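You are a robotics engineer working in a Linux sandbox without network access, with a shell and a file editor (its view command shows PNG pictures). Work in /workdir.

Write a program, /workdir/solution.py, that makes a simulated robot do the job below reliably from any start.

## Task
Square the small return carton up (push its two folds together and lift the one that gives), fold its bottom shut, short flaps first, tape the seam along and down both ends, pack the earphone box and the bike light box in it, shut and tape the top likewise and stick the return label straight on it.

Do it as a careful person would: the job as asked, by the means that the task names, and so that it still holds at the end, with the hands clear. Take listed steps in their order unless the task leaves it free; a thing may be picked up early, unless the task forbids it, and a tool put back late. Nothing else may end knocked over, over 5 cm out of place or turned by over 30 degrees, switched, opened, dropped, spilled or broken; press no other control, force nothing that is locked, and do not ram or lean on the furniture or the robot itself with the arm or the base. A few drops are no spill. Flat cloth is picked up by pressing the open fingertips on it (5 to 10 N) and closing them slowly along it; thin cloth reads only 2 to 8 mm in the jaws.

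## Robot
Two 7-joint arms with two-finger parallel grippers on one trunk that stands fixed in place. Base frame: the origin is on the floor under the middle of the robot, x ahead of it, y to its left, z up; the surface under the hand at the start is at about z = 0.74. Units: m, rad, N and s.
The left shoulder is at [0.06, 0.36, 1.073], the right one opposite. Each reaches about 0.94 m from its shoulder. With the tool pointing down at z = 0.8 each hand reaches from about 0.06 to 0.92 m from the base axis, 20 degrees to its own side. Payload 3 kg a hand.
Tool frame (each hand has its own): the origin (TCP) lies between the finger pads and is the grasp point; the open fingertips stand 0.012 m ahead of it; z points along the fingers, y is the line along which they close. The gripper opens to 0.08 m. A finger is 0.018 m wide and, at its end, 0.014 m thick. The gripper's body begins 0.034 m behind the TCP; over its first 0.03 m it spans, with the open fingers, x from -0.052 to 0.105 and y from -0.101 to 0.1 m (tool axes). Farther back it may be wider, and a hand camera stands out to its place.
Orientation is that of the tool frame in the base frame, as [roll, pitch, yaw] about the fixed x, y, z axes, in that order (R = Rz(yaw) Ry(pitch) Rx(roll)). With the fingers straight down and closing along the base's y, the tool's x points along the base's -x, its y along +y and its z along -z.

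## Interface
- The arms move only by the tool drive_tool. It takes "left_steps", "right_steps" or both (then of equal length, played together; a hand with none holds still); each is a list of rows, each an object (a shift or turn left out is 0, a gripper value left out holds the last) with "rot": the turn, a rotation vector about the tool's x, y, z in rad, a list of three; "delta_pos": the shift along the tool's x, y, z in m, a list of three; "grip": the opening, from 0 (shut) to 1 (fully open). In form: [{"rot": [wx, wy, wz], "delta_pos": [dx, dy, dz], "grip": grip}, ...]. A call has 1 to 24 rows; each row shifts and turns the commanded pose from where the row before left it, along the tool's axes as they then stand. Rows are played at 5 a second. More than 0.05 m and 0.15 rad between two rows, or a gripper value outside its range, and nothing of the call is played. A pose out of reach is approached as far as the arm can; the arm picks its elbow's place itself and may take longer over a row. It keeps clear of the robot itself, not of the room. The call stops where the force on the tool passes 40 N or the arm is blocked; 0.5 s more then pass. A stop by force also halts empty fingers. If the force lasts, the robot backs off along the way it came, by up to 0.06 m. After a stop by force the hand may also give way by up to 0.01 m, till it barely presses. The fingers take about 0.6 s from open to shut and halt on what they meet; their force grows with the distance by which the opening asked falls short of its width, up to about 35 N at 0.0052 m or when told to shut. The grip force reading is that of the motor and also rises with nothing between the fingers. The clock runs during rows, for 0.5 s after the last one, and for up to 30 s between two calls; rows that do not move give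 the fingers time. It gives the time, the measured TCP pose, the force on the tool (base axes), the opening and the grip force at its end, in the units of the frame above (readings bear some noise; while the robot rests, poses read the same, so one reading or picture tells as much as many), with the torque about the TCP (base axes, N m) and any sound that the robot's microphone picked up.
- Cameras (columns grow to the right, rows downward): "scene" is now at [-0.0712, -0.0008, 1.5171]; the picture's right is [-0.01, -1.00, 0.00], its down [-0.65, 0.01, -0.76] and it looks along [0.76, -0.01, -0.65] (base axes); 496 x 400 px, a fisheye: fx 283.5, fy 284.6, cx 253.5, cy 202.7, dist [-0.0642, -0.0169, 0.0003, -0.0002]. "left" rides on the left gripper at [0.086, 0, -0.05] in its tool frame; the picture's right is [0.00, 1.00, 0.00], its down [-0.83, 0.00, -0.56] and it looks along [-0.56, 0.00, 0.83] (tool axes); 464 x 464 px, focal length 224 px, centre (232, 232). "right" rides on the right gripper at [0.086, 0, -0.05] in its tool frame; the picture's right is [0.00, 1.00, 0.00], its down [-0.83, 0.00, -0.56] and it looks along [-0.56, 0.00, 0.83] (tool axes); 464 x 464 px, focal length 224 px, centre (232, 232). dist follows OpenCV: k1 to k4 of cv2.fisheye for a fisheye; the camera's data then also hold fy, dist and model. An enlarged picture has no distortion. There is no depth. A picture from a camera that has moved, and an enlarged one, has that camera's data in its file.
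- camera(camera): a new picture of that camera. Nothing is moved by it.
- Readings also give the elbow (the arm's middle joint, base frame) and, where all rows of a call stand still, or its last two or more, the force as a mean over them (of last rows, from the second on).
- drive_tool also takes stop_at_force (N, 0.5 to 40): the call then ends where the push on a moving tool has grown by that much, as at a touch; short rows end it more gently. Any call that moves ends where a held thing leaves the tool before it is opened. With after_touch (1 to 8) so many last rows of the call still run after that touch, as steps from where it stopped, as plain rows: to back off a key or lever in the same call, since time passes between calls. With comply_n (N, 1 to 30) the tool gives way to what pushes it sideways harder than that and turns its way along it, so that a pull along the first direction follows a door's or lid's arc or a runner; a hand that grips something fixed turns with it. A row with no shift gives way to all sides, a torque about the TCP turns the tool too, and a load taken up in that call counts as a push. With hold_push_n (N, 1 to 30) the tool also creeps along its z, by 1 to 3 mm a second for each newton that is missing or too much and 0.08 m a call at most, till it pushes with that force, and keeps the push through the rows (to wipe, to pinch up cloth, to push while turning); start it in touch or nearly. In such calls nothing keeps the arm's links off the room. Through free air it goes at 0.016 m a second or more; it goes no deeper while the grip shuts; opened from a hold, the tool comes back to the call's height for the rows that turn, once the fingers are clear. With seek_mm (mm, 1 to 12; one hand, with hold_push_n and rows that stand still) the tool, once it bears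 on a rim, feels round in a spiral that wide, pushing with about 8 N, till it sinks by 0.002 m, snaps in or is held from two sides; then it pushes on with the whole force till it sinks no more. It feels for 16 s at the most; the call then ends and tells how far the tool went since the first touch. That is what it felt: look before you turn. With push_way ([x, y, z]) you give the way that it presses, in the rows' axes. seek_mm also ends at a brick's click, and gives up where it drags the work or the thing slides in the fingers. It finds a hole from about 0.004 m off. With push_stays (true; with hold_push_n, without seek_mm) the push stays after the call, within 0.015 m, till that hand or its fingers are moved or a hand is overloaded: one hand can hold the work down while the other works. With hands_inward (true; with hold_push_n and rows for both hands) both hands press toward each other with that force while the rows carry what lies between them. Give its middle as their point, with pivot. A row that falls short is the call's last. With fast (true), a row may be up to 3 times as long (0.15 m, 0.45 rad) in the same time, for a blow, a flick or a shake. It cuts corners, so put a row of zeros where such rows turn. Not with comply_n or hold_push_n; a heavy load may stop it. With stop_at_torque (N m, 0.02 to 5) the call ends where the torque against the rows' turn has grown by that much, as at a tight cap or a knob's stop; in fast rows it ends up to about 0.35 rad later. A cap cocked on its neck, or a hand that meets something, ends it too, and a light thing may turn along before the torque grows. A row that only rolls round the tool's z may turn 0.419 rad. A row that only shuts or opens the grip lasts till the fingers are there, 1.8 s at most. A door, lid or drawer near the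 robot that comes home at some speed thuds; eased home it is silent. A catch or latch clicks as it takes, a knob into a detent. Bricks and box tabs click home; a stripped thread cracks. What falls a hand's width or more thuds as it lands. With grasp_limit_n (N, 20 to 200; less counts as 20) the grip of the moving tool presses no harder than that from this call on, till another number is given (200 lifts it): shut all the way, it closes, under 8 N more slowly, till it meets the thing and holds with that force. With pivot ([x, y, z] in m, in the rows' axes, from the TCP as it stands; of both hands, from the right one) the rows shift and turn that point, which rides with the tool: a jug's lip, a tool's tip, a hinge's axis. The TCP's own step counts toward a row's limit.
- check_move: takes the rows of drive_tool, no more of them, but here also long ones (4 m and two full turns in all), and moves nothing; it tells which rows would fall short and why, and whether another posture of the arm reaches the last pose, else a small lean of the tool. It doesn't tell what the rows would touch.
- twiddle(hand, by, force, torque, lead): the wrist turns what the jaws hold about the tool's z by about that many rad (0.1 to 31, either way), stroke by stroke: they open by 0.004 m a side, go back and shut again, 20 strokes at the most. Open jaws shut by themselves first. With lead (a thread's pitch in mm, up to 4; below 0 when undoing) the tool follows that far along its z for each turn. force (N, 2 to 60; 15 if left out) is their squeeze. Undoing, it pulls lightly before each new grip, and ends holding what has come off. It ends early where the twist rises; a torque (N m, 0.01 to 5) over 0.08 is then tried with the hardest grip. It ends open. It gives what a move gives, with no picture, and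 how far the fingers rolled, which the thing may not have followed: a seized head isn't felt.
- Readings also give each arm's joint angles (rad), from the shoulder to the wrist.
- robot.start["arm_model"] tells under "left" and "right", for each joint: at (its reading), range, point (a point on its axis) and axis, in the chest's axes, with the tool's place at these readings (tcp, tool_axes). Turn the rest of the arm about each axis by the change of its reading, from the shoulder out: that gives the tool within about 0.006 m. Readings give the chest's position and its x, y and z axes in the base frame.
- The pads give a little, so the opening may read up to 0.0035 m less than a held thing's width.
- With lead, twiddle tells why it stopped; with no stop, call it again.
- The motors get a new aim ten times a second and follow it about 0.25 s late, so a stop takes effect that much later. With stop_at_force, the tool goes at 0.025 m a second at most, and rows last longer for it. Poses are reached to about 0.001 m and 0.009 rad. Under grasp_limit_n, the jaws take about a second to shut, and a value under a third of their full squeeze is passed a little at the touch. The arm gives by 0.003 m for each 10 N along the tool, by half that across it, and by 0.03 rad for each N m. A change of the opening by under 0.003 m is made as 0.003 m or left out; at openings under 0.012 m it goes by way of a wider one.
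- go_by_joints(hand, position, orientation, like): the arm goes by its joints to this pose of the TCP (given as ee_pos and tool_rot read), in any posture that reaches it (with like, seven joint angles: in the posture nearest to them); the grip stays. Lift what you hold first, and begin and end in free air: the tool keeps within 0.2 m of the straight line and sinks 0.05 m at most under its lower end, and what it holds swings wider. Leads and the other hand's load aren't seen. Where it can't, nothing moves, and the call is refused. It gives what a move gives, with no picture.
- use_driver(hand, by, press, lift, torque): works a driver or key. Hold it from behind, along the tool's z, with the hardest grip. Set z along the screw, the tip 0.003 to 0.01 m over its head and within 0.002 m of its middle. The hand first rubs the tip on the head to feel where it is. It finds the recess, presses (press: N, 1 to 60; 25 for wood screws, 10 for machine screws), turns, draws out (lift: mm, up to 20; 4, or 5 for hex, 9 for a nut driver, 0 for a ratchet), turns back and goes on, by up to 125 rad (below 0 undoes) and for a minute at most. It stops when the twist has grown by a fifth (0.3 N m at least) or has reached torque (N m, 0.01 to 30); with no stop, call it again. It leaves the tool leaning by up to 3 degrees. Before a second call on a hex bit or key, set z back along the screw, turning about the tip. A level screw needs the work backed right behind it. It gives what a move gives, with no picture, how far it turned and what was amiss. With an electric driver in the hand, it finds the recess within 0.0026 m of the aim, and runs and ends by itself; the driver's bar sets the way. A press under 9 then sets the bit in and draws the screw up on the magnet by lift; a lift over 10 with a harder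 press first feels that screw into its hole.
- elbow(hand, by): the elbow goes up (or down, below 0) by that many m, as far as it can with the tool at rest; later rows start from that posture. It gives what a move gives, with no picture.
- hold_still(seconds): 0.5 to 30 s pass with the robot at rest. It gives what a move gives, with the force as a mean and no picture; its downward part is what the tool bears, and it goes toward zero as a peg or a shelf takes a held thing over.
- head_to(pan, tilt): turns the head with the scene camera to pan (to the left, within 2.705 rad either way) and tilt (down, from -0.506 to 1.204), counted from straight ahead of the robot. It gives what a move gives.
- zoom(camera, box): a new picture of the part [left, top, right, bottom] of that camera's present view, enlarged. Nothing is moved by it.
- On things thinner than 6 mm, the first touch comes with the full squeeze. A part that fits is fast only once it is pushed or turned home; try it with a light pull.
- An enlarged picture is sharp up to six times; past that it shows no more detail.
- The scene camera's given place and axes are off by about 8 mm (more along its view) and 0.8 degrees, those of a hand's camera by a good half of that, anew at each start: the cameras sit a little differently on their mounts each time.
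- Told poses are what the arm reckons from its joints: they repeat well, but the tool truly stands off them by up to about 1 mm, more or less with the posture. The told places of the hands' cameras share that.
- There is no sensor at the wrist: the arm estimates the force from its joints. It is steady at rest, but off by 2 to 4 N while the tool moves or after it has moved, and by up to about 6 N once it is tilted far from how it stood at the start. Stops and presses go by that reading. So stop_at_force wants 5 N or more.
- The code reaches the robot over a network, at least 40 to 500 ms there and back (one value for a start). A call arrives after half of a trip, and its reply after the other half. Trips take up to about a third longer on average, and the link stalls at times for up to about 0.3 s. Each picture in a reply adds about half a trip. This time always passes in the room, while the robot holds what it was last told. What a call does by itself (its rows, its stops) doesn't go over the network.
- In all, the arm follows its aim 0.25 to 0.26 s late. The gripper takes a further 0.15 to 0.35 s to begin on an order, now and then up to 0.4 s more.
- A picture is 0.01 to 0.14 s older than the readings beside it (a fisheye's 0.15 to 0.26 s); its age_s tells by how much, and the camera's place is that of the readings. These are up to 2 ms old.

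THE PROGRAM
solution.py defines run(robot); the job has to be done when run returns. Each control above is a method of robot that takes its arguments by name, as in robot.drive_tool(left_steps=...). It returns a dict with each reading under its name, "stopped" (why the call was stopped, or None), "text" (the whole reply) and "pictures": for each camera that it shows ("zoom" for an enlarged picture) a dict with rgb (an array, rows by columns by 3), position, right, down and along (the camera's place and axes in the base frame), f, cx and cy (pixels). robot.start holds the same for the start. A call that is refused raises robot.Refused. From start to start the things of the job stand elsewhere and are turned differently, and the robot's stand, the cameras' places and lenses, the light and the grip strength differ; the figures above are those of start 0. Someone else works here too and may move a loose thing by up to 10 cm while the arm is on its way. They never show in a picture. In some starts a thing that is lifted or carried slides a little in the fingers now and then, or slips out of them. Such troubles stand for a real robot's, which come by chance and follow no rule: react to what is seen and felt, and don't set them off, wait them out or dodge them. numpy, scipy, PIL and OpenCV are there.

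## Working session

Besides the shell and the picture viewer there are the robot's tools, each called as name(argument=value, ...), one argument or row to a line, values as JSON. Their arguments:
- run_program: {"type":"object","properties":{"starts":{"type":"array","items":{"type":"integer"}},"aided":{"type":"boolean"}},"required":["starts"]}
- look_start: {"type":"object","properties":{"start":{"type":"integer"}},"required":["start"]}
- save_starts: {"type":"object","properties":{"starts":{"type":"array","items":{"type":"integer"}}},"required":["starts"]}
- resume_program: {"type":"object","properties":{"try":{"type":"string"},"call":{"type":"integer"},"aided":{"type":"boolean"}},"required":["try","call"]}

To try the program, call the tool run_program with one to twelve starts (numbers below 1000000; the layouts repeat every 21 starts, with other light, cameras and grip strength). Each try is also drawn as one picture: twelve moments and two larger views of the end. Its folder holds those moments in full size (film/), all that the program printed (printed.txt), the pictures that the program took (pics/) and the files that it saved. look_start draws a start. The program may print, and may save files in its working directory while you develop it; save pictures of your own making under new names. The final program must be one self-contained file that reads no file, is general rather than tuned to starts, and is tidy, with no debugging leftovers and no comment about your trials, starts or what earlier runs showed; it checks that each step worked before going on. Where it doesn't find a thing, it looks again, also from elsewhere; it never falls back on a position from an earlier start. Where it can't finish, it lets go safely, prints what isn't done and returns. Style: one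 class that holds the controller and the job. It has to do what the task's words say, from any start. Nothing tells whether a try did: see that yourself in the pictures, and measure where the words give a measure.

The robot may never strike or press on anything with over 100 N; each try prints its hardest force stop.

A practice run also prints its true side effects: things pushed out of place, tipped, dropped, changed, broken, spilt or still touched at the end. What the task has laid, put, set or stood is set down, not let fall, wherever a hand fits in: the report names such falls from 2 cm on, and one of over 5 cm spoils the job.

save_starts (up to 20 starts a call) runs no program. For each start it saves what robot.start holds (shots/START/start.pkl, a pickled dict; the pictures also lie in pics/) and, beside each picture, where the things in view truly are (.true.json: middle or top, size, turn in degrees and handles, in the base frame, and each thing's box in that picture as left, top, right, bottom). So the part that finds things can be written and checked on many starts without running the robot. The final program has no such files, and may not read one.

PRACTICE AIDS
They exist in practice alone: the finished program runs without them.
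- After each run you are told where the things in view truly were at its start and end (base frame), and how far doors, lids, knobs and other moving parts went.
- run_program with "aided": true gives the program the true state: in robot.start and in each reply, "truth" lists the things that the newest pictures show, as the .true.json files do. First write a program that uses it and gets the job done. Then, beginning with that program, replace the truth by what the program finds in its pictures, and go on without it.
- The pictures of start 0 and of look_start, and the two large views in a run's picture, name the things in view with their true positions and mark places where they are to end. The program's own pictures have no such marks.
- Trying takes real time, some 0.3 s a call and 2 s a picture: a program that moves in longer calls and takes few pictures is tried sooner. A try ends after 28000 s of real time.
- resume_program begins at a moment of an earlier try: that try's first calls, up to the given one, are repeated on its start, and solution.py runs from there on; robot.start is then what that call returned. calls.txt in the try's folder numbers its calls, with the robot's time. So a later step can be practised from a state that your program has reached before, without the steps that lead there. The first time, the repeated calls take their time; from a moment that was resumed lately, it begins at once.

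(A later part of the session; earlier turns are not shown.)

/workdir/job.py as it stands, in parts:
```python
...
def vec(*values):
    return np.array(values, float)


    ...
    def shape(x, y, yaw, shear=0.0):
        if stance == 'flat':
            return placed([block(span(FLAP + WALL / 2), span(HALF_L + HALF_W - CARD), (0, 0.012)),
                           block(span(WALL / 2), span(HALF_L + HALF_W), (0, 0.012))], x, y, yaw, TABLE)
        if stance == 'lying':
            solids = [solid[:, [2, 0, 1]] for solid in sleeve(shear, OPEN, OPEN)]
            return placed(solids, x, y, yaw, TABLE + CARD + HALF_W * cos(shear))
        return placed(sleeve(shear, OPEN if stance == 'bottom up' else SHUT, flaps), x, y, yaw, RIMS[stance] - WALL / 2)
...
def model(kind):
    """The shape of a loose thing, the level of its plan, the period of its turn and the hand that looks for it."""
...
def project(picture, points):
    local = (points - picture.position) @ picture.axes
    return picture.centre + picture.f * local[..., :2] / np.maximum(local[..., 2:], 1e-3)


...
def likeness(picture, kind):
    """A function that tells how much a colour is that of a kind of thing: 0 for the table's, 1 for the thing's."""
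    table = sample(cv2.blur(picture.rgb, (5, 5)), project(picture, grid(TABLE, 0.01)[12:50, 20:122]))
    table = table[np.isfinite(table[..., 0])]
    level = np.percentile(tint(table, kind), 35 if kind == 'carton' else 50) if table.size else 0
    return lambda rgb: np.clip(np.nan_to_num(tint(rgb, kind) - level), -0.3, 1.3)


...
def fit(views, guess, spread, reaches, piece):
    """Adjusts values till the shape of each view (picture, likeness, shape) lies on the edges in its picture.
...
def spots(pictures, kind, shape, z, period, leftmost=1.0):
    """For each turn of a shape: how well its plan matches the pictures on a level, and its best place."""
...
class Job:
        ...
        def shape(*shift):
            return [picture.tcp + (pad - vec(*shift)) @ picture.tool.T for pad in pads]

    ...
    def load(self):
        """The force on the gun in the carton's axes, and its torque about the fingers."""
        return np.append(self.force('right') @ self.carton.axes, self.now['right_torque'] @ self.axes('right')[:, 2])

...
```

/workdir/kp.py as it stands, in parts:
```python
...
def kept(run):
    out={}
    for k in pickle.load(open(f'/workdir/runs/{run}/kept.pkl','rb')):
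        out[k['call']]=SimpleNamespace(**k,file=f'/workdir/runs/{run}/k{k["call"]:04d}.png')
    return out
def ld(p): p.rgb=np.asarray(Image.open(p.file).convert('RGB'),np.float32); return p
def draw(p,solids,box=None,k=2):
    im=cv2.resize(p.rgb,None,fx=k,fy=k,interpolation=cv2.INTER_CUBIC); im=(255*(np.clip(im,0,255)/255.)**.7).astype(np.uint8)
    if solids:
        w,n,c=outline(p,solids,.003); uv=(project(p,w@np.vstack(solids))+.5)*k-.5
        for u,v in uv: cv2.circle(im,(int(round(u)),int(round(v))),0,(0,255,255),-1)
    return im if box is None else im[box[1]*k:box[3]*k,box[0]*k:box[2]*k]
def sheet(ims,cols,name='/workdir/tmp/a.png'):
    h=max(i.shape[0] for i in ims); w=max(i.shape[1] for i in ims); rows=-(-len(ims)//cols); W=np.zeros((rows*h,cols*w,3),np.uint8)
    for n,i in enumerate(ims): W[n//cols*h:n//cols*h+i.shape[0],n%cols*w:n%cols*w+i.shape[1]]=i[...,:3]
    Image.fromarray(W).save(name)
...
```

```bash
cd /workdir && cat dev.py mk2.py final.py ed.py kp.py lg.sh; cat x_drop.py; cat kin.py; cat tmp/k1.py; cat tmp/s1.py
```

```text
import pickle, traceback, time
from PIL import Image
np.set_printoptions(precision=4, suppress=True, linewidth=200)
FIRST, LAST = 'survey', 'label'
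STATE = None
NAMES = ['survey', 'clear', 'square', 'stand', 'fold1', 'tape1', 'turn', 'pack', 'fold2', 'tape2', 'label']


def short_name(t):
    return t['name'].replace('small return carton ', '').replace('small return ', '')


class Spy:
    def __init__(self, robot, dev): self._r, self._d, self.start, self.Refused = robot, dev, robot.start, robot.Refused
    def __getattr__(self, name):
        f = getattr(self._r, name)
        def call(**kw):
            d = self._d
            try: r = f(**kw)
            except self.Refused as e:
                d.log('   !! refused', name, str(e)[:200]); raise
            d.calls += 1
            for t in r.get('truth') or []: d.truth[short_name(t)] = dict(t, call=d.calls)
            print('###', d.calls, name, {k: (v if not k.endswith('steps') else len(v)) for k, v in kw.items()}, '\n', r['text'][:1500], file=d.text, flush=True)
            if 'right_elbow' in r: d.elbow = min(d.elbow, (r['right_elbow'][1], d.calls))
            for l in r['text'].split('\n'):
                if 'reach' in l or 'stopped' in l or 'thud' in l or 'left the' in l: d.log('   !!', d.calls, l[:260])
            return r
        return call


class Dev(Job):
    def __init__(self, robot):
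        self.calls, self.truth, self.elbow, self.out = 0, {}, (0, 0), open('log.txt', 'w'); self.text = open('text.txt', 'w')
        self.kept = []
        super().__init__(Spy(robot, self))
        for t in robot.start.get('truth') or []: self.truth[short_name(t)] = dict(t, call=0)
    def log(self, *a): print(*a, file=self.out, flush=True)
    def fresh(self, back): return {k: t for k, t in self.truth.items() if t['call'] > self.calls - back}
    def picture(self, hand):
        p = super().picture(hand)
        self.kept.append(dict({k: v for k, v in vars(p).items() if k != 'rgb'}, call=self.calls, hand=hand, carton=(self.carton.x, self.carton.y, self.carton.yaw), stance=self.stance, flaps=self.flaps, truth=self.fresh(1)))
        Image.fromarray(p.rgb.astype(np.uint8)).save(f'k{self.calls:04d}.png')
        pickle.dump(self.kept, open('kept.pkl', 'wb'))
        return p
    def attempt(self, action, *args):
        self.log(f"  > {action.__name__} {args if args and not hasattr(args[0], 'yaw') else ''} #{self.calls}")
        def wrapped(*a):
            try: action(*a)
            except self.mishaps as m:
                self.log('   !! MISHAP', m, [f.name for f in traceback.extract_tb(m.__traceback__)][1:]); raise
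        return super().attempt(wrapped, *args)
    def true_carton(self, T):
        c = self.carton; rows = []; yaws = []
        for k, t in T.items():
            if k.endswith('flap'):
                p = c.local(np.array(t['pivot']))[:2]
                N = [vec(0, .075), vec(0, -.075)] if k.split()[0] in ('front', 'back') else [vec(.11, 0), vec(-.11, 0)]
                n = min(N, key=lambda n: np.linalg.norm(n - p)); rows.append((n, p))
                yaws.append((k.split()[0] in ('front', 'back'), wrap(np.degrees(np.arctan2(t['axis'][1], t['axis'][0])) - c.yaw, 90)))
        if not rows: return ''
        th = np.mean([y for l, y in yaws if l] or [y for l, y in yaws]); R = rz(th)[:2, :2]
        return f"d{(np.mean([p - R @ n for n, p in rows], 0) * 1000).round(1)} {th:.1f}"
    def report(self, what):
        s = f"[{self.now['clock']:.0f} #{self.calls}] {what}:"
        word = what.split()[0]
        if word == 'see':
            kind = ' '.join(what.split()[1:-3]); name = {'tape gun': 'red tape gun', 'label': 'return label'}.get(kind, kind)
            if kind in self.things:
                e = self.things[kind]; s += f" ({e.x:.3f} {e.y:.3f} {e.yaw:.1f})"; t = self.fresh(1).get(name)
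                if t: s += f" d{((vec(*t['centre'][:2]) - e.origin[:2]) * 1000).round(1)} {wrap(t['yaw'] - e.yaw, 90):.1f} tilt {t.get('tilt')} z {t['centre'][2]}"
        elif word == 'found':
            T = self.fresh(2); c = self.carton
            s += f" ({c.x:.3f} {c.y:.3f} {c.yaw:.1f}) | " + ' '.join(f"{k[0]}{k.split()[1][0]}={t['now']:g}" for k, t in sorted(T.items()) if 'now' in t and abs(t['now']) > 2.5 and k not in ('back wall', 'right wall'))
            if self.stance in ('bottom up', 'upright'): s += ' | ' + self.true_carton(T)
            elif 'back wall' in T: t = T['back wall']; s += f" | back wall {t['centre']} {np.degrees(np.arctan2(-t['axis'][1], -t['axis'][0])):.1f}"
            if self.stance == 'upright': s += ' ' + str([(np.round(c.local(np.array(T[k]['centre'])), 3).tolist(), T[k]['yaw'], T[k]['tilt']) for k in BOXES if k in T and abs(T[k]['centre'][1] - c.y) < .15])
        elif word in ('match', 'pads', 'mounts', 'taped', 'packed') or what.startswith('gun slide'):
            pass
        elif what.startswith('label seen'):
            t = self.fresh(2).get('return label')
            if t: s += f" true {(self.label_place().local(np.array(t['centre'])) * 1000).round(1)} {wrap(t['yaw'] - self.carton.yaw, 90):.1f} tilt {t['tilt']} {t.get('foot_top_z')}"
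        else:
            A = self.carton.axes
            for h in HANDS:
                if not self.is_parked(h): s += f" {h[0]} e{(self.lag(h) @ A * 1000).round(1)} F{(self.force(h) @ A).round(0)} w{self.opening(h) * 1000:.1f}"
            if 'gripped' in what: s += f" grip {self.now['right_finger_force']} {self.now['left_finger_force']}"
            if word == 'label' and what != 'label pressed':
                self.snap(what.replace(' ', '_'), 'scene', [170, 120, 370, 280]); t = self.fresh(1).get('return label')
                if t: s += f" true {(self.label_place().local(np.array(t['centre'])) * 1000).round(1)} {wrap(t['yaw'] - self.carton.yaw, 90):.1f} tilt {t['tilt']} {t.get('foot_top_z')}"
        self.log(s)
    def snap(self, name, cam='right', box=None):
        r = self.robot.zoom(camera=cam, box=box) if box else self.robot.camera(camera=cam)
        p = list(r['pictures'].values())[0]
        Image.fromarray(np.asarray(p['rgb'], np.uint8)).save(f'v{self.calls:04d}_{name}.png')
    def end_views(self):
        self.park(*HANDS)
        for hand in HANDS:
            for side, slant, dist in ((self.carton.yaw + 180 - 35 * SIDE[hand], 55, .33), (self.carton.yaw + 50 * SIDE[hand], 50, .3)):
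                cam = self.carton.point(up(self.rim - 0.03)) + dist * rz(side) @ vec(sin(slant), 0, cos(slant))
                A = down(side, 32 - slant)
                try:
                    self.go(hand, (self.aim[hand][0] * vec(1, 1, 0) + up(1.12),), (cam - A @ CAMERA, A), rest=2, slack=1.0); self.snap('end', hand)
                except self.mishaps as m: self.log('end view', m)
            self.park(hand)
    def run(self):
        f = lambda p: p and (float(p.x), float(p.y), float(p.yaw), float(p.origin[2]))
        plain = ('stance', 'flaps', 'front_is_left', 'gun_line', 'packed', 'taped', 'calls')
        if FIRST != 'survey':
            st = pickle.loads(STATE)
            for k in plain: setattr(self, k, st.get(k, 1))
            self.carton, self.gun_home = frame(*st['carton']), st['gun_home'] and frame(*st['gun_home'])
            self.things = {n: frame(*v) for n, v in st['things'].items()}
            self.aim = {h: (np.array(p), np.array(R)) for h, (p, R) in st['aim'].items()}
            self.mounts = {h: (np.array(p), np.array(R)) for h, (p, R) in st['mounts'].items()}
            self.wait(0.5)
        for n, (_, step) in list(zip(NAMES, self.steps()))[NAMES.index(FIRST):NAMES.index(LAST) + 1]:
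            self.log('=====', n, 'call', self.calls, 'clock', self.now['clock']); self.elbow = (0, 0)
            try: step()
            except Exception as e:
                self.log(traceback.format_exc()[-900:]); print('FAILED in', n, repr(e)[:200]); self.report('failed'); self.let_go(); return
            self.wait(0.5)
            self.log('elbow', self.elbow)
            st = dict({k: getattr(self, k) for k in plain}, carton=f(self.carton), gun_home=f(self.gun_home), things={k: f(v) for k, v in self.things.items()},
                      aim={h: (p.tolist(), R.tolist()) for h, (p, R) in self.aim.items()}, mounts={h: (p.tolist(), R.tolist()) for h, (p, R) in self.mounts.items()})
            pickle.dump(st, open(f'after_{n}.pkl', 'wb'))
        if LAST == 'label': self.end_views()
        self.log('END', self.now['clock'], time.process_time()); print('DONE up to', LAST)


def run(robot):
    Dev(robot).run()
import sys, pickle, re
first, last = sys.argv[1:3]
s = open('job.py').read() + open('dev.py').read().replace("FIRST, LAST = 'survey', 'label'", f"FIRST, LAST = {first!r}, {last!r}")
if len(sys.argv) > 3:
    b = open(sys.argv[3], 'rb').read(); s = s.replace('STATE = None', 'STATE = %r' % b); print('resume at call', pickle.loads(b)['calls'])
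import os
if os.environ.get('X'): s += open(os.environ['X']).read()
open('solution.py', 'w').write(s); compile(s, 'solution.py', 'exec')
# builds the final solution.py from job.py: strips the report hooks
import re
s = open('job.py').read()
s = s.replace("    def report(self, what):\n        pass\n\n", "")
s = ''.join(l for l in s.splitlines(True) if 'self.report(' not in l)
assert 'report' not in s
open('solution.py', 'w').write(s); compile(s, 'solution.py', 'exec'); print(len(s.splitlines()), 'lines')
class Ed:
    def __init__(s, f='/workdir/job.py'): s.f = f; s.s = open(f).read()
    def rep(s, a, b, n=1):
        assert s.s.count(a) == n, (a, s.s.count(a)); s.s = s.s.replace(a, b)
    def cut(s, a, b, new):
        assert s.s.count(a) == 1, (a, s.s.count(a)); i = s.s.index(a); j = s.s.index(b, i); s.s = s.s[:i] + new + s.s[j:]
    def save(s): compile(s.s, s.f, 'exec'); open(s.f, 'w').write(s.s)
# offline access to pictures kept by dev runs
import sys; sys.path.insert(0,'/workdir')
from job import *
import pickle, glob, re, os
from PIL import Image
np.set_printoptions(precision=1,suppress=True,linewidth=200)
def kept(run):
    out={}
    for k in pickle.load(open(f'/workdir/runs/{run}/kept.pkl','rb')):
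        out[k['call']]=SimpleNamespace(**k,file=f'/workdir/runs/{run}/k{k["call"]:04d}.png')
    return out
def ld(p): p.rgb=np.asarray(Image.open(p.file).convert('RGB'),np.float32); return p
def draw(p,solids,box=None,k=2):
    im=cv2.resize(p.rgb,None,fx=k,fy=k,interpolation=cv2.INTER_CUBIC); im=(255*(np.clip(im,0,255)/255.)**.7).astype(np.uint8)
    if solids:
        w,n,c=outline(p,solids,.003); uv=(project(p,w@np.vstack(solids))+.5)*k-.5
        for u,v in uv: cv2.circle(im,(int(round(u)),int(round(v))),0,(0,255,255),-1)
    return im if box is None else im[box[1]*k:box[3]*k,box[0]*k:box[2]*k]
def sheet(ims,cols,name='/workdir/tmp/a.png'):
    h=max(i.shape[0] for i in ims); w=max(i.shape[1] for i in ims); rows=-(-len(ims)//cols); W=np.zeros((rows*h,cols*w,3),np.uint8)
    for n,i in enumerate(ims): W[n//cols*h:n//cols*h+i.shape[0],n%cols*w:n%cols*w+i.shape[1]]=i[...,:3]
    Image.fromarray(W).save(name)
def sees(run):
    for l in open(f'/workdir/runs/{run}/log.txt'):
        m=re.match(r'\[\d+ #(\d+)\] see ([a-z ]+) ([\d.-]+) ([\d.-]+)(?: \S+)?: \((\S+) (\S+) (\S+)\) d\[\s*(\S+)\s+(\S+?)\s*\] (\S+)',l)
        if m: g=m.groups(); yield int(g[0]),g[1],vec(float(g[4])+float(g[7])/1e3,float(g[5])+float(g[8])/1e3,float(g[6])+float(g[9]))
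#!/bin/bash
# lg.sh RUN_DIR FROM_STEP
sed -n "/= $2/,\$p" runs/$1/log.txt | grep -v "^  File\|^    [a-z~]\|^     \|not listed\|^Traceback\|^$" | sed -E 's/ +/ /g; s/\[ /[/g; s/ \]/]/g; s/\. / /g; s/\.\]/]/g; s/array//g' | cut -c1-${3:-200}


def run(robot):
    d = Dev(robot); d.survey(); d.clear_work_area(); d.square_up(); d.stand_bottom_up(); d.give_gun_room()
    rng = np.random.default_rng(int(abs(d.gun_home.x) * 1e6))
    for n in range(7):
        if n in (0, 1):
            d.log('DROP by sliding'); d.attempt(d.slide_gun, frame(0.8, d.gun_home.y + 0.03, (-100, 200)[n] + rng.uniform(-15, 15)))
        else:
            if not d.attempt(d.take_gun):
                if not d.tidy_gun(): return
                continue
            k = rng.integers(4)
            if k == 1: d.go('right', d.carrying(HALF_L + 0.06, -0.17, -TAIL), step=0.03)
            if k >= 2: d.go('right', d.carrying(*[(0.0, -0.175, 0.01), (0.1, -0.19, -0.05)][k - 2]), step=0.03)
            d.log('DROP', k)
            d.grip('right', 0.05); d.wait(1); d.carried = None
            d.let_go()
        ok = d.attempt(d.search, 'tape gun'); g = d.things['tape gun']
        if not ok: d.picture('right')
        d.log('   LANDED', d.calls, int(ok), round(g.x, 3), round(g.y - d.gun_home.y, 3), round(g.yaw), d.fresh(3).get('red tape gun'))
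        if not ok or not d.tidy_gun(): d.log('STUCK'); return
        d.find_carton(); d.bring_to_work_place()
import numpy as np, pickle
from scipy.spatial.transform import Rotation as Rot
from scipy.optimize import least_squares
from base import *
S=pickle.load(open('/workdir/shots/0/start.pkl','rb'))
M={h:{k:np.array(v,float) for k,v in S['arm_model'][h].items()} for h in HANDS}
CH=V(0,0,1.073)
def rod(a,t):
    K=np.array([[0,-a[2],a[1]],[a[2],0,-a[0]],[-a[1],a[0],0]]); return np.eye(3)+np.sin(t)*K+(1-np.cos(t))*K@K
def fk(h,q,full=False):
    m=M[h]; R=np.eye(3); t=np.zeros(3); pts=[]; ax=[]
    for i in range(7):
        a=m['axis'][i]/np.linalg.norm(m['axis'][i]); p=m['point'][i]
        pts.append(R@p+t+CH); ax.append(R@a)
        Ri=rod(a,q[i]-m['at'][i]); t=t+R@(p-Ri@p); R=R@Ri
    p=R@m['tcp']+t+CH; Rt=R@m['tool_axes'].T
    return (p,Rt,np.array(pts),np.array(ax)) if full else (p,Rt)
def ik(h,p,R,q0,it=150,center=0.02):
    lo,hi=M[h]['range'][:,0],M[h]['range'][:,1]; q=np.array(q0,float)
    for k in range(it):
        pc,Rc,pts,ax=fk(h,q,True)
        e=np.r_[p-pc,0.3*Rot.from_matrix(R@Rc.T).as_rotvec()]
        if np.linalg.norm(e)<2e-4 and k>5: break
        J=np.vstack([np.cross(ax,pc-pts).T,0.3*ax.T])
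        Jp=J.T@np.linalg.inv(J@J.T+1e-4*np.eye(6))
        g=-(np.clip(0.35-(hi-q),0,None)-np.clip(0.35-(q-lo),0,None))
        dq=Jp@e+(np.eye(7)-Jp@J)@g*0.5
        dq*=min(1,0.25/max(1e-9,abs(dq).max()))
        q=np.clip(q+dq,lo,hi)
    pc,Rc=fk(h,q); err=np.linalg.norm(np.r_[p-pc,0.3*Rot.from_matrix(R@Rc.T).as_rotvec()])
    return q,err,min((hi-q).min(),(q-lo).min())
HOME={'left':V(0.04,-0.46,0,2.6,0,1.0,0.03),'right':V(0.13,-0.29,0,2.44,0,1.0,0.13)}
def reach(h,p,R,q0=None,n=8):
    q=HOME[h] if q0 is None else q0
    p0,R0=fk(h,q); rv=Rot.from_matrix(R0.T@R).as_rotvec()
    for s in np.linspace(0,1,n+1)[1:]:
        q,err,mg=ik(h,p0+(np.array(p)-p0)*s,R0@Rot.from_rotvec(rv*s).as_matrix(),q,it=40 if s<1 else 200)
    return q,err,mg
if __name__=='__main__':
    print(fk('right',[0.1,0.77,0,1.25,0.01,1.28,0.1],True)[:3])
    print(fk('right',[0,0,0,0,0,0,0],True))
    print(fk('left',[0,0,0,0,0,0,0],True))
import sys; sys.path.insert(0,'/workdir')
import kin, job, numpy as np, inspect, textwrap
from job import *
np.set_printoptions(precision=2,suppress=True,linewidth=200)
src=textwrap.dedent(inspect.getsource(Job.gun_raising)).replace('@staticmethod\n','').replace('def gun_raising(gun)','def gr(gun,X)').replace('0.68','X'); exec(src)
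for gx,gy in ((.738,-.129),(.878,-.2),(.73,-.322),(.79,-.27)):
    for X in (.68,.76,.8,.84):
        P=gr(frame(gx,gy,0),X); q,e,m=kin.reach('right',*P[0],q0=np.array(HOME['right'])); es=[];ys=[];ms=[]
        for p,A in P[1:]+[(P[-1][0]+up(.03),P[-1][1])]:
            q,e,m=kin.ik('right',p,A,q); es.append(e); ms.append(m); ys.append(kin.fk('right',q,True)[2][3:,1].min())
        print(gx,gy,X,'err %.4f margin %.2f ymin-gy %.2f'%(max(es),min(ms),min(ys)-gy),P[-1][0],q)
import sys; sys.path.insert(0,'/workdir')
from kp import *
for run in sys.argv[1:]:
    K=kept(run)
    for call,kind,t in sees(run):
        p=ld(K[call]); shape,level,period,_=model(kind)
        score,guess=max(spots([p],kind,shape,level,period,-.3 if kind=='label' else 1))
        v,q=fit([(p,likeness(p,kind),shape)],guess,(.02,.02,10),(0.018, 0.012, 0.008, 0.005, 0.004, 0.003),.008)
        print(run,call,kind,'%.2f %.2f'%(score,q),(guess[:2]-t[:2])*1e3,(v[:2]-t[:2])*1e3,'%.1f'%wrap(v[2]-t[2],180))
```

```bash
cd /workdir && for s in 1 7 8 15; do echo "######## $s"; ./lg.sh 064_start$s "" 220 | head -5; cat runs/064_start$s/log.txt | grep -v "^  File\|^    [a-z~]\|^     \|not listed\|^Traceback\|^$" | sed -E 's/ +/ /g' | cut -c1-200 | head -50; done; python3 -c "
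import pickle
L=pickle.load(open('tmp/layouts.pkl','rb'))
print(type(L))
for k,v in (L.items() if isinstance(L,dict) else enumerate(L)): print(k,v)
" | cut -c1-600
```

```text
######## 1
[3 #2] pads left [-7.5 -0.1 4.9] 0.85:
[3 #3] pads right [-1.1 -3.7 2.4] 0.85:
[10 #9] match 0.91 ('flat', (0, 0, 0, 0)):
[10 #9] found carton: (0.698 0.160 29.1) | 
[13 #12] mounts [ 0.01 0.63 -0.42 -0.26 -0.14 0.1 ] 0.79:
[19 #15] see tape gun 0.59 0.93 True: (0.799 -0.152 -9.6)
[21 #17] see label 0.75 0.81 True: (0.636 -0.325 -23.0)
[26 #20] see earphone box 0.63 1.00 True: (0.610 0.444 155.6)
[28 #22] see bike light box 0.61 1.00 True: (0.639 0.560 42.5)
[30 #24] see earphone box 0.63 1.00 True: (0.610 0.444 155.5)
 > move_box #24
[36 #27] see earphone box 0.67 1.00 True: (0.613 0.440 155.5)
[42 #29] gripped earphone box: l e[-0.3 -0.3 0.3] F[-0. 1. 0.] w53.0 grip 0.1 17.5
[57 #39] see earphone box 0.55 0.32 True: (0.758 0.484 0.0)
[61 #43] see bike light box 0.64 1.00 True: (0.639 0.560 42.7)
[67 #48] match 0.95 ('flat', (0, 0, 0, 0)):
[67 #48] found carton: (0.697 0.163 29.0) | 
 > slide_flat #48
 !! 49 right hand out of reach, approached as far as the arm can: row 7 (row 7: the arm is stretched; short by 0.004 m and 0.017 rad)
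 !! MISHAP the right hand cannot reach its aim ['slide_flat', 'both', 'move']
 !! 54 right hand out of reach, approached as far as the arm can: row 3 (row 3: the arm is stretched; short by 0.02 m and 0.0 rad)
[88 #59] match 0.95 ('flat', (0, 0, 0, 0)):
[88 #59] found carton: (0.697 0.163 29.0) | 
 > slide_flat #59
 !! 60 right hand out of reach, approached as far as the arm can: row 7 (row 7: the arm is stretched; short by 0.004 m and 0.017 rad)
 !! MISHAP the right hand cannot reach its aim ['slide_flat', 'both', 'move']
 !! 65 right hand out of reach, approached as far as the arm can: row 3 (row 3: the arm is stretched; short by 0.01 m and 0.0 rad)
[110 #70] match 0.95 ('flat', (0, 0, 0, 0)):
[110 #70] found carton: (0.696 0.163 29.1) | 
 > slide_flat #70
 !! 71 right hand out of reach, approached as far as the arm can: row 7 (row 7: the arm is stretched; short by 0.004 m and 0.017 rad)
 !! MISHAP the right hand cannot reach its aim ['slide_flat', 'both', 'move']
 !! 76 right hand out of reach, approached as far as the arm can: row 3 (row 3: the arm is stretched; short by 0.02 m and 0.0 rad)
[131 #81] match 0.96 ('flat', (0, 0, 0, 0)):
[131 #81] found carton: (0.697 0.163 29.0) | 
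 > slide_flat #81
 !! 82 right hand out of reach, approached as far as the arm can: row 8 (row 8: the arm is stretched; short by 0.035 m and 0.0 rad)
 !! MISHAP the right hand cannot reach its aim ['slide_flat', 'both', 'move']
 !! 87 right hand out of reach, approached as far as the arm can: row 4 (row 4: the arm is stretched; short by 0.024 m and 0.0 rad)
[153 #92] match 0.95 ('flat', (0, 0, 0, 0)):
[153 #92] found carton: (0.696 0.163 29.1) | 
 > slide_flat #92
 !! 93 right hand out of reach, approached as far as the arm can: row 7 (row 7: the arm is stretched; short by 0.004 m and 0.017 rad)
 !! MISHAP the right hand cannot reach its aim ['slide_flat', 'both', 'move']
 !! 98 right hand out of reach, approached as far as the arm can: row 4 (row 4: the arm is stretched; short by 0.024 m and 0.0 rad)
[176 #103] match 0.94 ('flat', (0, 0, 0, 0)):
[176 #103] found carton: (0.697 0.162 28.9) | 
 > slide_flat #103
 !! 104 right hand out of reach, approached as far as the arm can: row 8 (row 8: the arm is stretched; short by 0.023 m and 0.0 rad)
 !! MISHAP the right hand cannot reach its aim ['slide_flat', 'both', 'move']
######## 7
[3 #2] pads left [ 0.2 5.7 -5.4] 0.82:
[3 #3] pads right [ 2.9 -4.4 -1.2] 0.80:
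[8 #8] match 0.69 ('flat', (0, 0, 0, 0)):
[8 #8] found carton: (0.675 0.073 -4.7) | 
[11 #11] mounts [-0.34 0.61 -0.26 0.1 0.42 -0.74] 0.78:
[16 #14] see tape gun 0.59 0.98 True: (0.719 -0.208 0.7)
[19 #16] see label 0.80 0.81 True: (0.740 -0.372 0.5)
[24 #19] see earphone box 0.66 1.00 True: (0.596 0.479 59.5)
[26 #21] see bike light box 0.55 0.80 True: (0.842 0.343 50.7)
[28 #23] see earphone box 0.66 1.00 True: (0.596 0.479 59.5)
[30 #25] see bike light box 0.55 0.78 True: (0.842 0.343 50.7)
 > move_box #25
[36 #28] see bike light box 0.72 1.00 True: (0.844 0.339 51.2)
[41 #30] gripped bike light box: l e[-0.3 -0.2 -0.4] F[1. 0. 1.] w46.2 grip 0.0 17.2
[54 #39] see bike light box 0.51 0.80 True: (0.757 0.472 90.0)
[57 #42] match 0.97 ('flat', (0, 0, 0, 0)):
[57 #42] found carton: (0.673 0.072 -4.1) | 
 > slide_flat #42
[75 #50] match 0.97 ('flat', (0, 0, 0, 0)):
[75 #50] found carton: (0.658 0.136 -1.4) | 
 > push_folds_together #50
[84 #53] squeezed: l e[-0.2 8.6 0.4] F[-1. 16. 1.] w55.5 r e[ 2.4 -8.2 0.2] F[ 0. -16. -0.] w55.5
[95 #57] pinned: l e[-0.1 -0.4 0.1] F[ 1. 2. -0.] w55.5 r e[-0. -0.3 4.3] F[-2. -1. 6.] w55.5
[105 #60] overbent: r e[0.3 0.7 3.4] F[-0. -0. 5.] w55.5
[138 #69] match 0.78 ('lying', (0, 0, 0, 0)):
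[138 #69] found carton: (0.661 0.110 0.5) | 
 > lift_tube #69
[150 #74] pinched: l e[0.2 0.1 0. ] F[ 0. -1. 1.] w79.9 r e[0.2 0.1 0.1] F[-0. -3. -1.] w3.3
[172 #85] match 1.01 ('bottom up', (0, 0, 0, 0)):
[172 #85] found carton: (0.640 0.038 -14.8) | | 
[178 #88] see tape gun 0.67 1.00 True: (0.719 -0.210 1.1)
[186 #90] gun drawn aside: l e[-0.2 -0.2 -0.1] F[1. 0. 0.] w79.9 r e[ 0.5 -0.5 0.6] F[0. 0. 0.] w21.8
[194 #95] see tape gun 0.62 1.00 True: (0.718 -0.184 2.2)
DROP by sliding
 > slide_gun #95
[201 #98] see tape gun 0.64 1.00 True: (0.718 -0.184 2.2)
[206 #100] gun gripped: l e[-0. -0.3 0.1] F[-0. 0. 1.] w79.9 r e[-0.2 0.1 1.9] F[-0. 0. 1.] w21.8 grip 39.1 0.0
[216 #102] gun slid: l e[ 0.2 -0.3 0.1] F[-0. 1. 1.] w79.9 r e[ 0.3 -1. 1.6] F[-0. 1. -0.] w21.8
 > search ('tape gun',) #104
[228 #108] see tape gun 0.54 0.89 True: (0.799 -0.151 249.4)
 LANDED 108 1 0.799 0.034 249 None
 > search ('tape gun',) #108
[230 #110] see tape gun 0.54 0.89 True: (0.799 -0.151 249.5)
 > slide_gun #110
 !! 113 right hand out of reach, approached as far as the arm can: row 5 (row 5: joint 7 at its end (1 is at the shoulder); short by 0.004 m and 0.0 rad)
[241 #114] see tape gun 0.58 1.00 True: (0.799 -0.154 250.6)
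 !! 115 right hand out of reach, approached as far as the arm can: row 2 (row 2: joint 7 at its end (1 is at the shoulder); short by 0.003 m and 0.0 rad)
 !! MISHAP the right hand cannot reach its aim ['slide_gun', 'grip_gun', 'go', 'move']
 !! 120 right hand out of reach, approached as far as the arm can: row 5 (row 5: joint 7 at its end (1 is at the shoulder); short by 0.021 m and 0.0 rad)
 > search ('tape gun',) #121
######## 8
[2 #2] pads left [-6. 3.7 -1.5] 0.78:
[2 #3] pads right [-1.3 -0.5 0.6] 0.82:
[7 #9] match 0.76 ('flat', (0, 0, 0, 0)):
[7 #9] found carton: (0.681 -0.000 9.9) | 
[10 #12] mounts [-0.2 0.4 -0.65 0.12 0.21 -0.11] 0.75:
[15 #15] see tape gun 0.64 0.99 True: (0.758 -0.285 7.2)
[17 #17] see label 0.84 0.83 True: (0.779 -0.524 8.2)
[22 #20] see earphone box 0.58 0.43 True: (0.873 0.137 137.4)
[24 #22] see bike light box 0.56 0.90 True: (0.772 0.456 144.9)
[26 #24] see bike light box 0.56 0.90 True: (0.772 0.456 145.1)
[27 #26] see earphone box 0.58 0.43 True: (0.873 0.137 137.1)
 > move_box #26
[33 #29] see earphone box 0.66 0.43 True: (0.897 0.107 137.0)
[35 #31] see earphone box 0.66 0.45 True: (0.896 0.108 137.3)
[44 #33] gripped earphone box: l e[ 2.7 -1.3 14.7] F[-1. 1. 19.] w60.5 grip 0.0 18.0
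 !! MISHAP the earphone box is not in the hand ['move_box', 'take_box']
 !! 35 left hand out of reach, approached as far as the arm can: row 2 (row 2: joint 2, 4 at its end (1 is at the shoulder); short by 0.016 m and 0.0 rad)
[53 #39] see earphone box 0.57 0.43 True: (0.887 0.138 139.2)
 > move_box #40
[60 #43] see earphone box 0.62 0.43 True: (0.911 0.109 139.2)
[62 #45] see earphone box 0.64 0.48 True: (0.911 0.110 139.8)
 !! 46 left hand out of reach, approached as far as the arm can: row 7 (row 7: the arm is stretched; short by 0.016 m and 0.0 rad)
 !! MISHAP the left hand cannot reach its aim ['move_box', 'take_box', 'go', 'move']
[73 #52] see earphone box 0.58 0.36 True: (0.902 0.124 145.0)
 > move_box #53
[81 #56] see earphone box 0.62 0.48 True: (0.912 0.110 139.5)
 !! 57 left hand out of reach, approached as far as the arm can: row 6 (row 6: the arm is stretched; short by 0.005 m and 0.0 rad)
 !! MISHAP the left hand cannot reach its aim ['move_box', 'take_box', 'go', 'move']
[92 #63] see earphone box 0.57 0.95 True: (0.912 0.140 49.7)
 > move_box #64
[98 #67] see earphone box 0.74 1.00 True: (0.909 0.134 49.3)
 !! 68 left hand out of reach, approached as far as the arm can: row 7 (row 7: the arm is stretched; short by 0.007 m and 0.0 rad)
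 !! 68 stopped in row 8 (left hand): the force on the tool passed its limit at 55 N (the readings are from after the stop); the commanded pose is now the measured one
 !! MISHAP stopped in row 8 (left hand): the force on the tool passed its limit at 55 N (the readings are from after the stop); the commanded pose is now the measured one ['move_box', 'take_box', 'go'
[111 #74] see earphone box 0.57 0.41 True: (0.914 0.117 144.5)
 > move_box #75
[118 #78] see earphone box 0.65 0.43 True: (0.912 0.109 139.6)
 !! 79 left hand out of reach, approached as far as the arm can: row 6 (row 6: the arm is stretched; short by 0.005 m and 0.0 rad)
 !! MISHAP the left hand cannot reach its aim ['move_box', 'take_box', 'go', 'move']
[130 #85] see earphone box 0.58 0.36 True: (0.902 0.124 145.0)
######## 15
[2 #2] pads left [-2. -0.9 -6.4] 0.85:
[2 #3] pads right [ 0.4 -5.4 -6. ] 0.78:
[9 #9] match 0.80 ('flat', (0, 0, 0, 0)):
[9 #9] found carton: (0.668 0.105 5.6) | 
[12 #12] mounts [-0.17 0.58 -0.44 0.12 0.1 -0.1 ] 0.79:
[17 #15] see tape gun 0.60 0.96 True: (0.811 -0.189 10.6)
[19 #17] see label 0.85 0.90 True: (0.759 -0.403 -7.7)
[24 #20] see earphone box 0.62 1.00 True: (0.684 0.419 52.5)
[26 #22] see bike light box 0.57 0.76 True: (0.932 0.291 36.1)
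[27 #24] see earphone box 0.62 1.00 True: (0.684 0.418 52.5)
 > move_box #24
[33 #27] see earphone box 0.78 1.00 True: (0.684 0.415 52.6)
[37 #29] gripped earphone box: l e[-0.4 -1.2 -0.1] F[-1. 1. 1.] w53.0 grip 0.0 18.3
[50 #38] see earphone box 0.58 1.00 True: (0.628 0.466 90.4)
[52 #40] see bike light box 0.56 0.74 True: (0.933 0.292 36.3)
 > move_box #40
[58 #43] see bike light box 0.73 1.00 True: (0.933 0.287 37.2)
[63 #45] gripped bike light box: l e[-2.7 -0.5 2.2] F[ 1. 0. -0.] w49.9 grip 0.1 18.2
[79 #55] see bike light box 0.54 0.78 True: (0.756 0.467 91.8)
[84 #60] match 0.93 ('flat', (0, 0, 0, 0)):
[84 #60] found carton: (0.667 0.106 5.8) | 
 > slide_flat #60
[101 #69] match 0.95 ('flat', (0, 0, 0, 0)):
[101 #69] found carton: (0.657 0.131 -0.4) | 
 > push_folds_together #69
[110 #72] squeezed: l e[0.3 8.4 0.2] F[ 0. 17. -1.] w55.0 r e[ 2.3 -7.7 -0. ] F[ -1. -16. 2.] w55.0
[121 #76] pinned: l e[-0.1 0.1 -0.7] F[-1. 0. -2.] w55.0 r e[0.7 0.6 3.6] F[-2. -2. 5.] w55.0
[131 #79] overbent: r e[1. 0.7 3. ] F[-1. -1. 5.] w55.0
[164 #88] match 0.95 ('lying', (0, 0, 0, 0)):
[164 #88] found carton: (0.656 0.110 0.3) | 
 > lift_tube #88
[175 #93] pinched: l e[ 0.1 -0.1 0.1] F[ 1. 0. -1.] w80.0 r e[-0.2 -0.2 -0.1] F[-2. 4. 0.] w3.1
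[197 #104] match 0.98 ('bottom up', (0, 0, 0, 0)):
[197 #104] found carton: (0.641 0.031 -15.2) | | 
[203 #107] see tape gun 0.64 1.00 True: (0.812 -0.190 10.8)
DROP by sliding
 > slide_gun #107
[210 #110] see tape gun 0.64 1.00 True: (0.812 -0.190 10.8)
[215 #112] gun gripped: l e[-0.2 -0. -0.4] F[-1. -0. -1.] w80.0 r e[-0.2 -0.6 -0.4] F[-1. -0. 0.] w21.8 grip 37.8 0.0
[224 #114] gun slid: l e[ 0.3 -0. -0.3] F[-0. 0. 0.] w80.0 r e[-0.7 -0.6 -1.9] F[ 0. -0. -4.] w21.8
 > search ('tape gun',) #116
[234 #120] see tape gun 0.55 0.95 True: (0.799 -0.160 -87.0)
 LANDED 120 1 0.799 0.031 -87 None
 > search ('tape gun',) #120
[236 #122] see tape gun 0.54 0.95 True: (0.799 -0.160 -87.0)
 > slide_gun #122
[242 #125] see tape gun 0.61 1.00 True: (0.800 -0.161 -85.9)
[246 #127] gun gripped: l e[ 0.3 0.2 -0.2] F[-1. 1. -0.] w80.0 r e[-0.2 0.5 -0.6] F[-1. -0. -0.] w21.8 grip 37.7 0.1
[256 #129] gun slid: l e[ 0.3 0.1 -0.2] F[-0. 0. -1.] w80.0 r e[-0.4 -0. -1.8] F[ 1. -0. -4.] w21.8
 > search ('tape gun',) #131
<class 'dict'>
0 {'earphone box': array([  0.651,   0.232, 162.   ]), 'bike light box': array([ 0.826,  0.199, 95.   ]), 'gun': array([ 0.729, -0.347, -7.   ]), 'label': array([  0.702,  -0.516, -17.   ])}
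1 {'earphone box': array([  0.612,   0.441, 155.   ]), 'bike light box': array([ 0.643,  0.555, 42.   ]), 'gun': array([ 0.8001078 , -0.15330235, -8.56085716]), 'label': array([  0.635,  -0.325, -23.   ])}
2 {'earphone box': array([ 0.629,  0.406, 31.   ]), 'bike light box': array([ 0.731,  0.257, -1.   ]), 'gun': array([ 0.705, -0.257, 11.   ]), 'label': array([  0.729,  -0.461, -10.   ])}
3 {'earphone box': array([  0.612,   0.407, 117.   ]), 'bike light box': array([ 0.892,  0.083, -3.   ]), 'gun': array([ 0.719, -0.262,  0.   ]), 'label': array([ 0.738, -0.425,  0.   ])}
4 {'earphone box': array([ 0.607,  0.414, 58.   ]), 'bike light box': array([  0.798,   0.469, -26.   ]), 'gun': array([ 0.738, -0.129, -5.   ]), 'label': array([ 0.718, -0.36 , 26.   ])}
5 {'earphone box': array([  0.874,   0.263, 122.   ]), 'bike light box': array([  0.654,   0.399, 238.   ]), 'gun': array([ 0.74308097, -0.17408737,  8.3227891 ]), 'label': array([  0.817,  -0.381, -38.   ])}
6 {'earphone box': array([  0.635,   0.386, -56.   ]), 'bike light box': array([  0.781,   0.327, 195.   ]), 'gun': array([ 0.715, -0.246,  9.   ]), 'label': array([ 0.628, -0.476, 35.   ])}
7 {'earphone box': array([  0.599,   0.476, 239.   ]), 'bike light box': array([  0.845,   0.339, 231.   ]), 'gun': array([ 0.719, -0.212,  0.   ]), 'label': array([ 0.738, -0.375,  0.   ])}
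8 {'earphone box': array([ 0.896,  0.134, 47.   ]), 'bike light box': array([  0.772,   0.453, -36.   ]), 'gun': array([ 0.759, -0.287,  6.   ]), 'label': array([ 0.779, -0.524,  8.   ])}
9 {'earphone box': array([  0.585,   0.317, 201.   ]), 'bike light box': array([ 0.826,  0.333, 50.   ]), 'gun': array([ 0.719, -0.312,  0.   ]), 'label': array([ 0.738, -0.475,  0.   ])}
10 {'earphone box': array([ 0.776,  0.346, 89.   ]), 'bike light box': array([  0.922,   0.302, 254.   ]), 'gun': array([ 0.76 , -0.252,  4.   ]), 'label': array([ 0.749, -0.492, 16.   ])}
11 {'earphone box': array([  0.714,   0.309, 270.   ]), 'bike light box': array([  0.806,   0.388, -61.   ]), 'gun': array([ 0.722, -0.214, -1.   ]), 'label': array([  0.715,  -0.417, -27.   ])}
12 {'earphone box': array([  0.696,   0.408, 178.   ]), 'bike light box': array([ 0.895,  0.309, 90.   ]), 'gun': array([ 0.719, -0.212,  0.   ]), 'label': array([ 0.738, -0.375,  0.   ])}
13 {'earphone box': array([0.706, 0.36 , 6.   ]), 'bike light box': array([  0.847,   0.348, 137.   ]), 'gun': array([ 0.878, -0.22 ,  1.   ]), 'label': array([ 0.693, -0.391, 17.   ])}
14 {'earphone box': array([  0.687,   0.331, -87.   ]), 'bike light box': array([  0.838,   0.404, -76.   ]), 'gun': array([ 0.769, -0.212,  0.   ]), 'label': array([ 0.788, -0.375,  0.   ])}
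15 {'earphone box': array([ 0.685,  0.417, 52.   ]), 'bike light box': array([  0.935,   0.289, 217.   ]), 'gun': array([ 0.81365328, -0.18796288, 11.40281922]), 'label': array([ 0.759, -0.404, -8.   ])}
16 {'earphone box': array([8.74e-01, 1.15e-01, 1.19e+02]), 'bike light box': array([  0.725,   0.267, 195.   ]), 'gun': array([ 0.752, -0.32 , -4.   ]), 'label': array([ 0.627, -0.506,  4.   ])}
17 {'earphone box': array([ 0.776,  0.382, 73.   ]), 'bike light box': array([  0.662,   0.381, 131.   ]), 'gun': array([ 0.83015229, -0.21531065, -5.98967362]), 'label': array([  0.664,  -0.439, -14.   ])}
18 {'earphone box': array([  0.728,   0.218, -15.   ]), 'bike light box': array([  0.814,   0.446, -31.   ]), 'gun': array([ 0.792, -0.294,  5.   ]), 'label': array([  0.693,  -0.46 , -10.   ])}
19 {'earphone box': array([ 0.667,  0.403, 98.   ]), 'bike light box': array([8.88e-01, 8.10e-02, 2.15e+02]), 'gun': array([ 0.719, -0.262,  0.   ]), 'label': array([ 0.738, -0.425,  0.   ])}
```

```bash
cd /workdir && cat > tmp/s4.py <<'E'
import sys; sys.path.insert(0,'/workdir')
from kp import *
ims=[]
for run,calls in (('064_start8',(20,29,67)),('064_start1',(39,))):
    K=kept(run)
    for c in calls:
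        p=ld(K[c]); kind='earphone box'; shape,level,period,_=model(kind)
        sp=spots([p],kind,shape,level,period)
        print(run,c,' '.join('%.0f:%.2f'%(g[2],s) for s,g in sp[::2]))
        score,guess=max(sp)
        v,q=fit([(p,likeness(p,kind),shape)],guess,(.02,.02,10),(0.018, 0.012, 0.008, 0.005, 0.004, 0.003),.008)
        print(v*[1000,1000,1],q)
        u=project(p,vec(v[0],v[1],.76)).astype(int)
        ims.append(draw(p,shape(*v),[max(0,u[0]-70),max(0,u[1]-70),u[0]+70,u[1]+70],3))
sheet(ims,4)
E
python3 tmp/s4.py
```

```text
064_start8 20 -90:0.46 -80:0.47 -70:0.49 -60:0.51 -50:0.55 -40:0.58 -30:0.55 -20:0.50 -10:0.46 0:0.41 10:0.43 20:0.44 30:0.49 40:0.53 50:0.56 60:0.54 70:0.50 80:0.48
[873.  137.  -42.6] 0.4318181818181818
064_start8 29 -90:0.48 -80:0.48 -70:0.49 -60:0.54 -50:0.61 -40:0.62 -30:0.57 -20:0.53 -10:0.48 0:0.44 10:0.46 20:0.47 30:0.50 40:0.56 50:0.57 60:0.53 70:0.49 80:0.50
[896.9 107.4 -43. ] 0.4318181818181818
064_start8 67 -90:0.51 -80:0.50 -70:0.50 -60:0.49 -50:0.50 -40:0.50 -30:0.48 -20:0.49 -10:0.50 0:0.52 10:0.55 20:0.57 30:0.62 40:0.68 50:0.70 60:0.66 70:0.61 80:0.56
[908.6 134.1  49.3] 1.0
064_start1 39 -90:0.50 -80:0.50 -70:0.49 -60:0.48 -50:0.48 -40:0.47 -30:0.47 -20:0.50 -10:0.52 0:0.55 10:0.55 20:0.52 30:0.48 40:0.45 50:0.45 60:0.44 70:0.48 80:0.49
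[773.4 488.2   1.4] 0.3181818181818182
```

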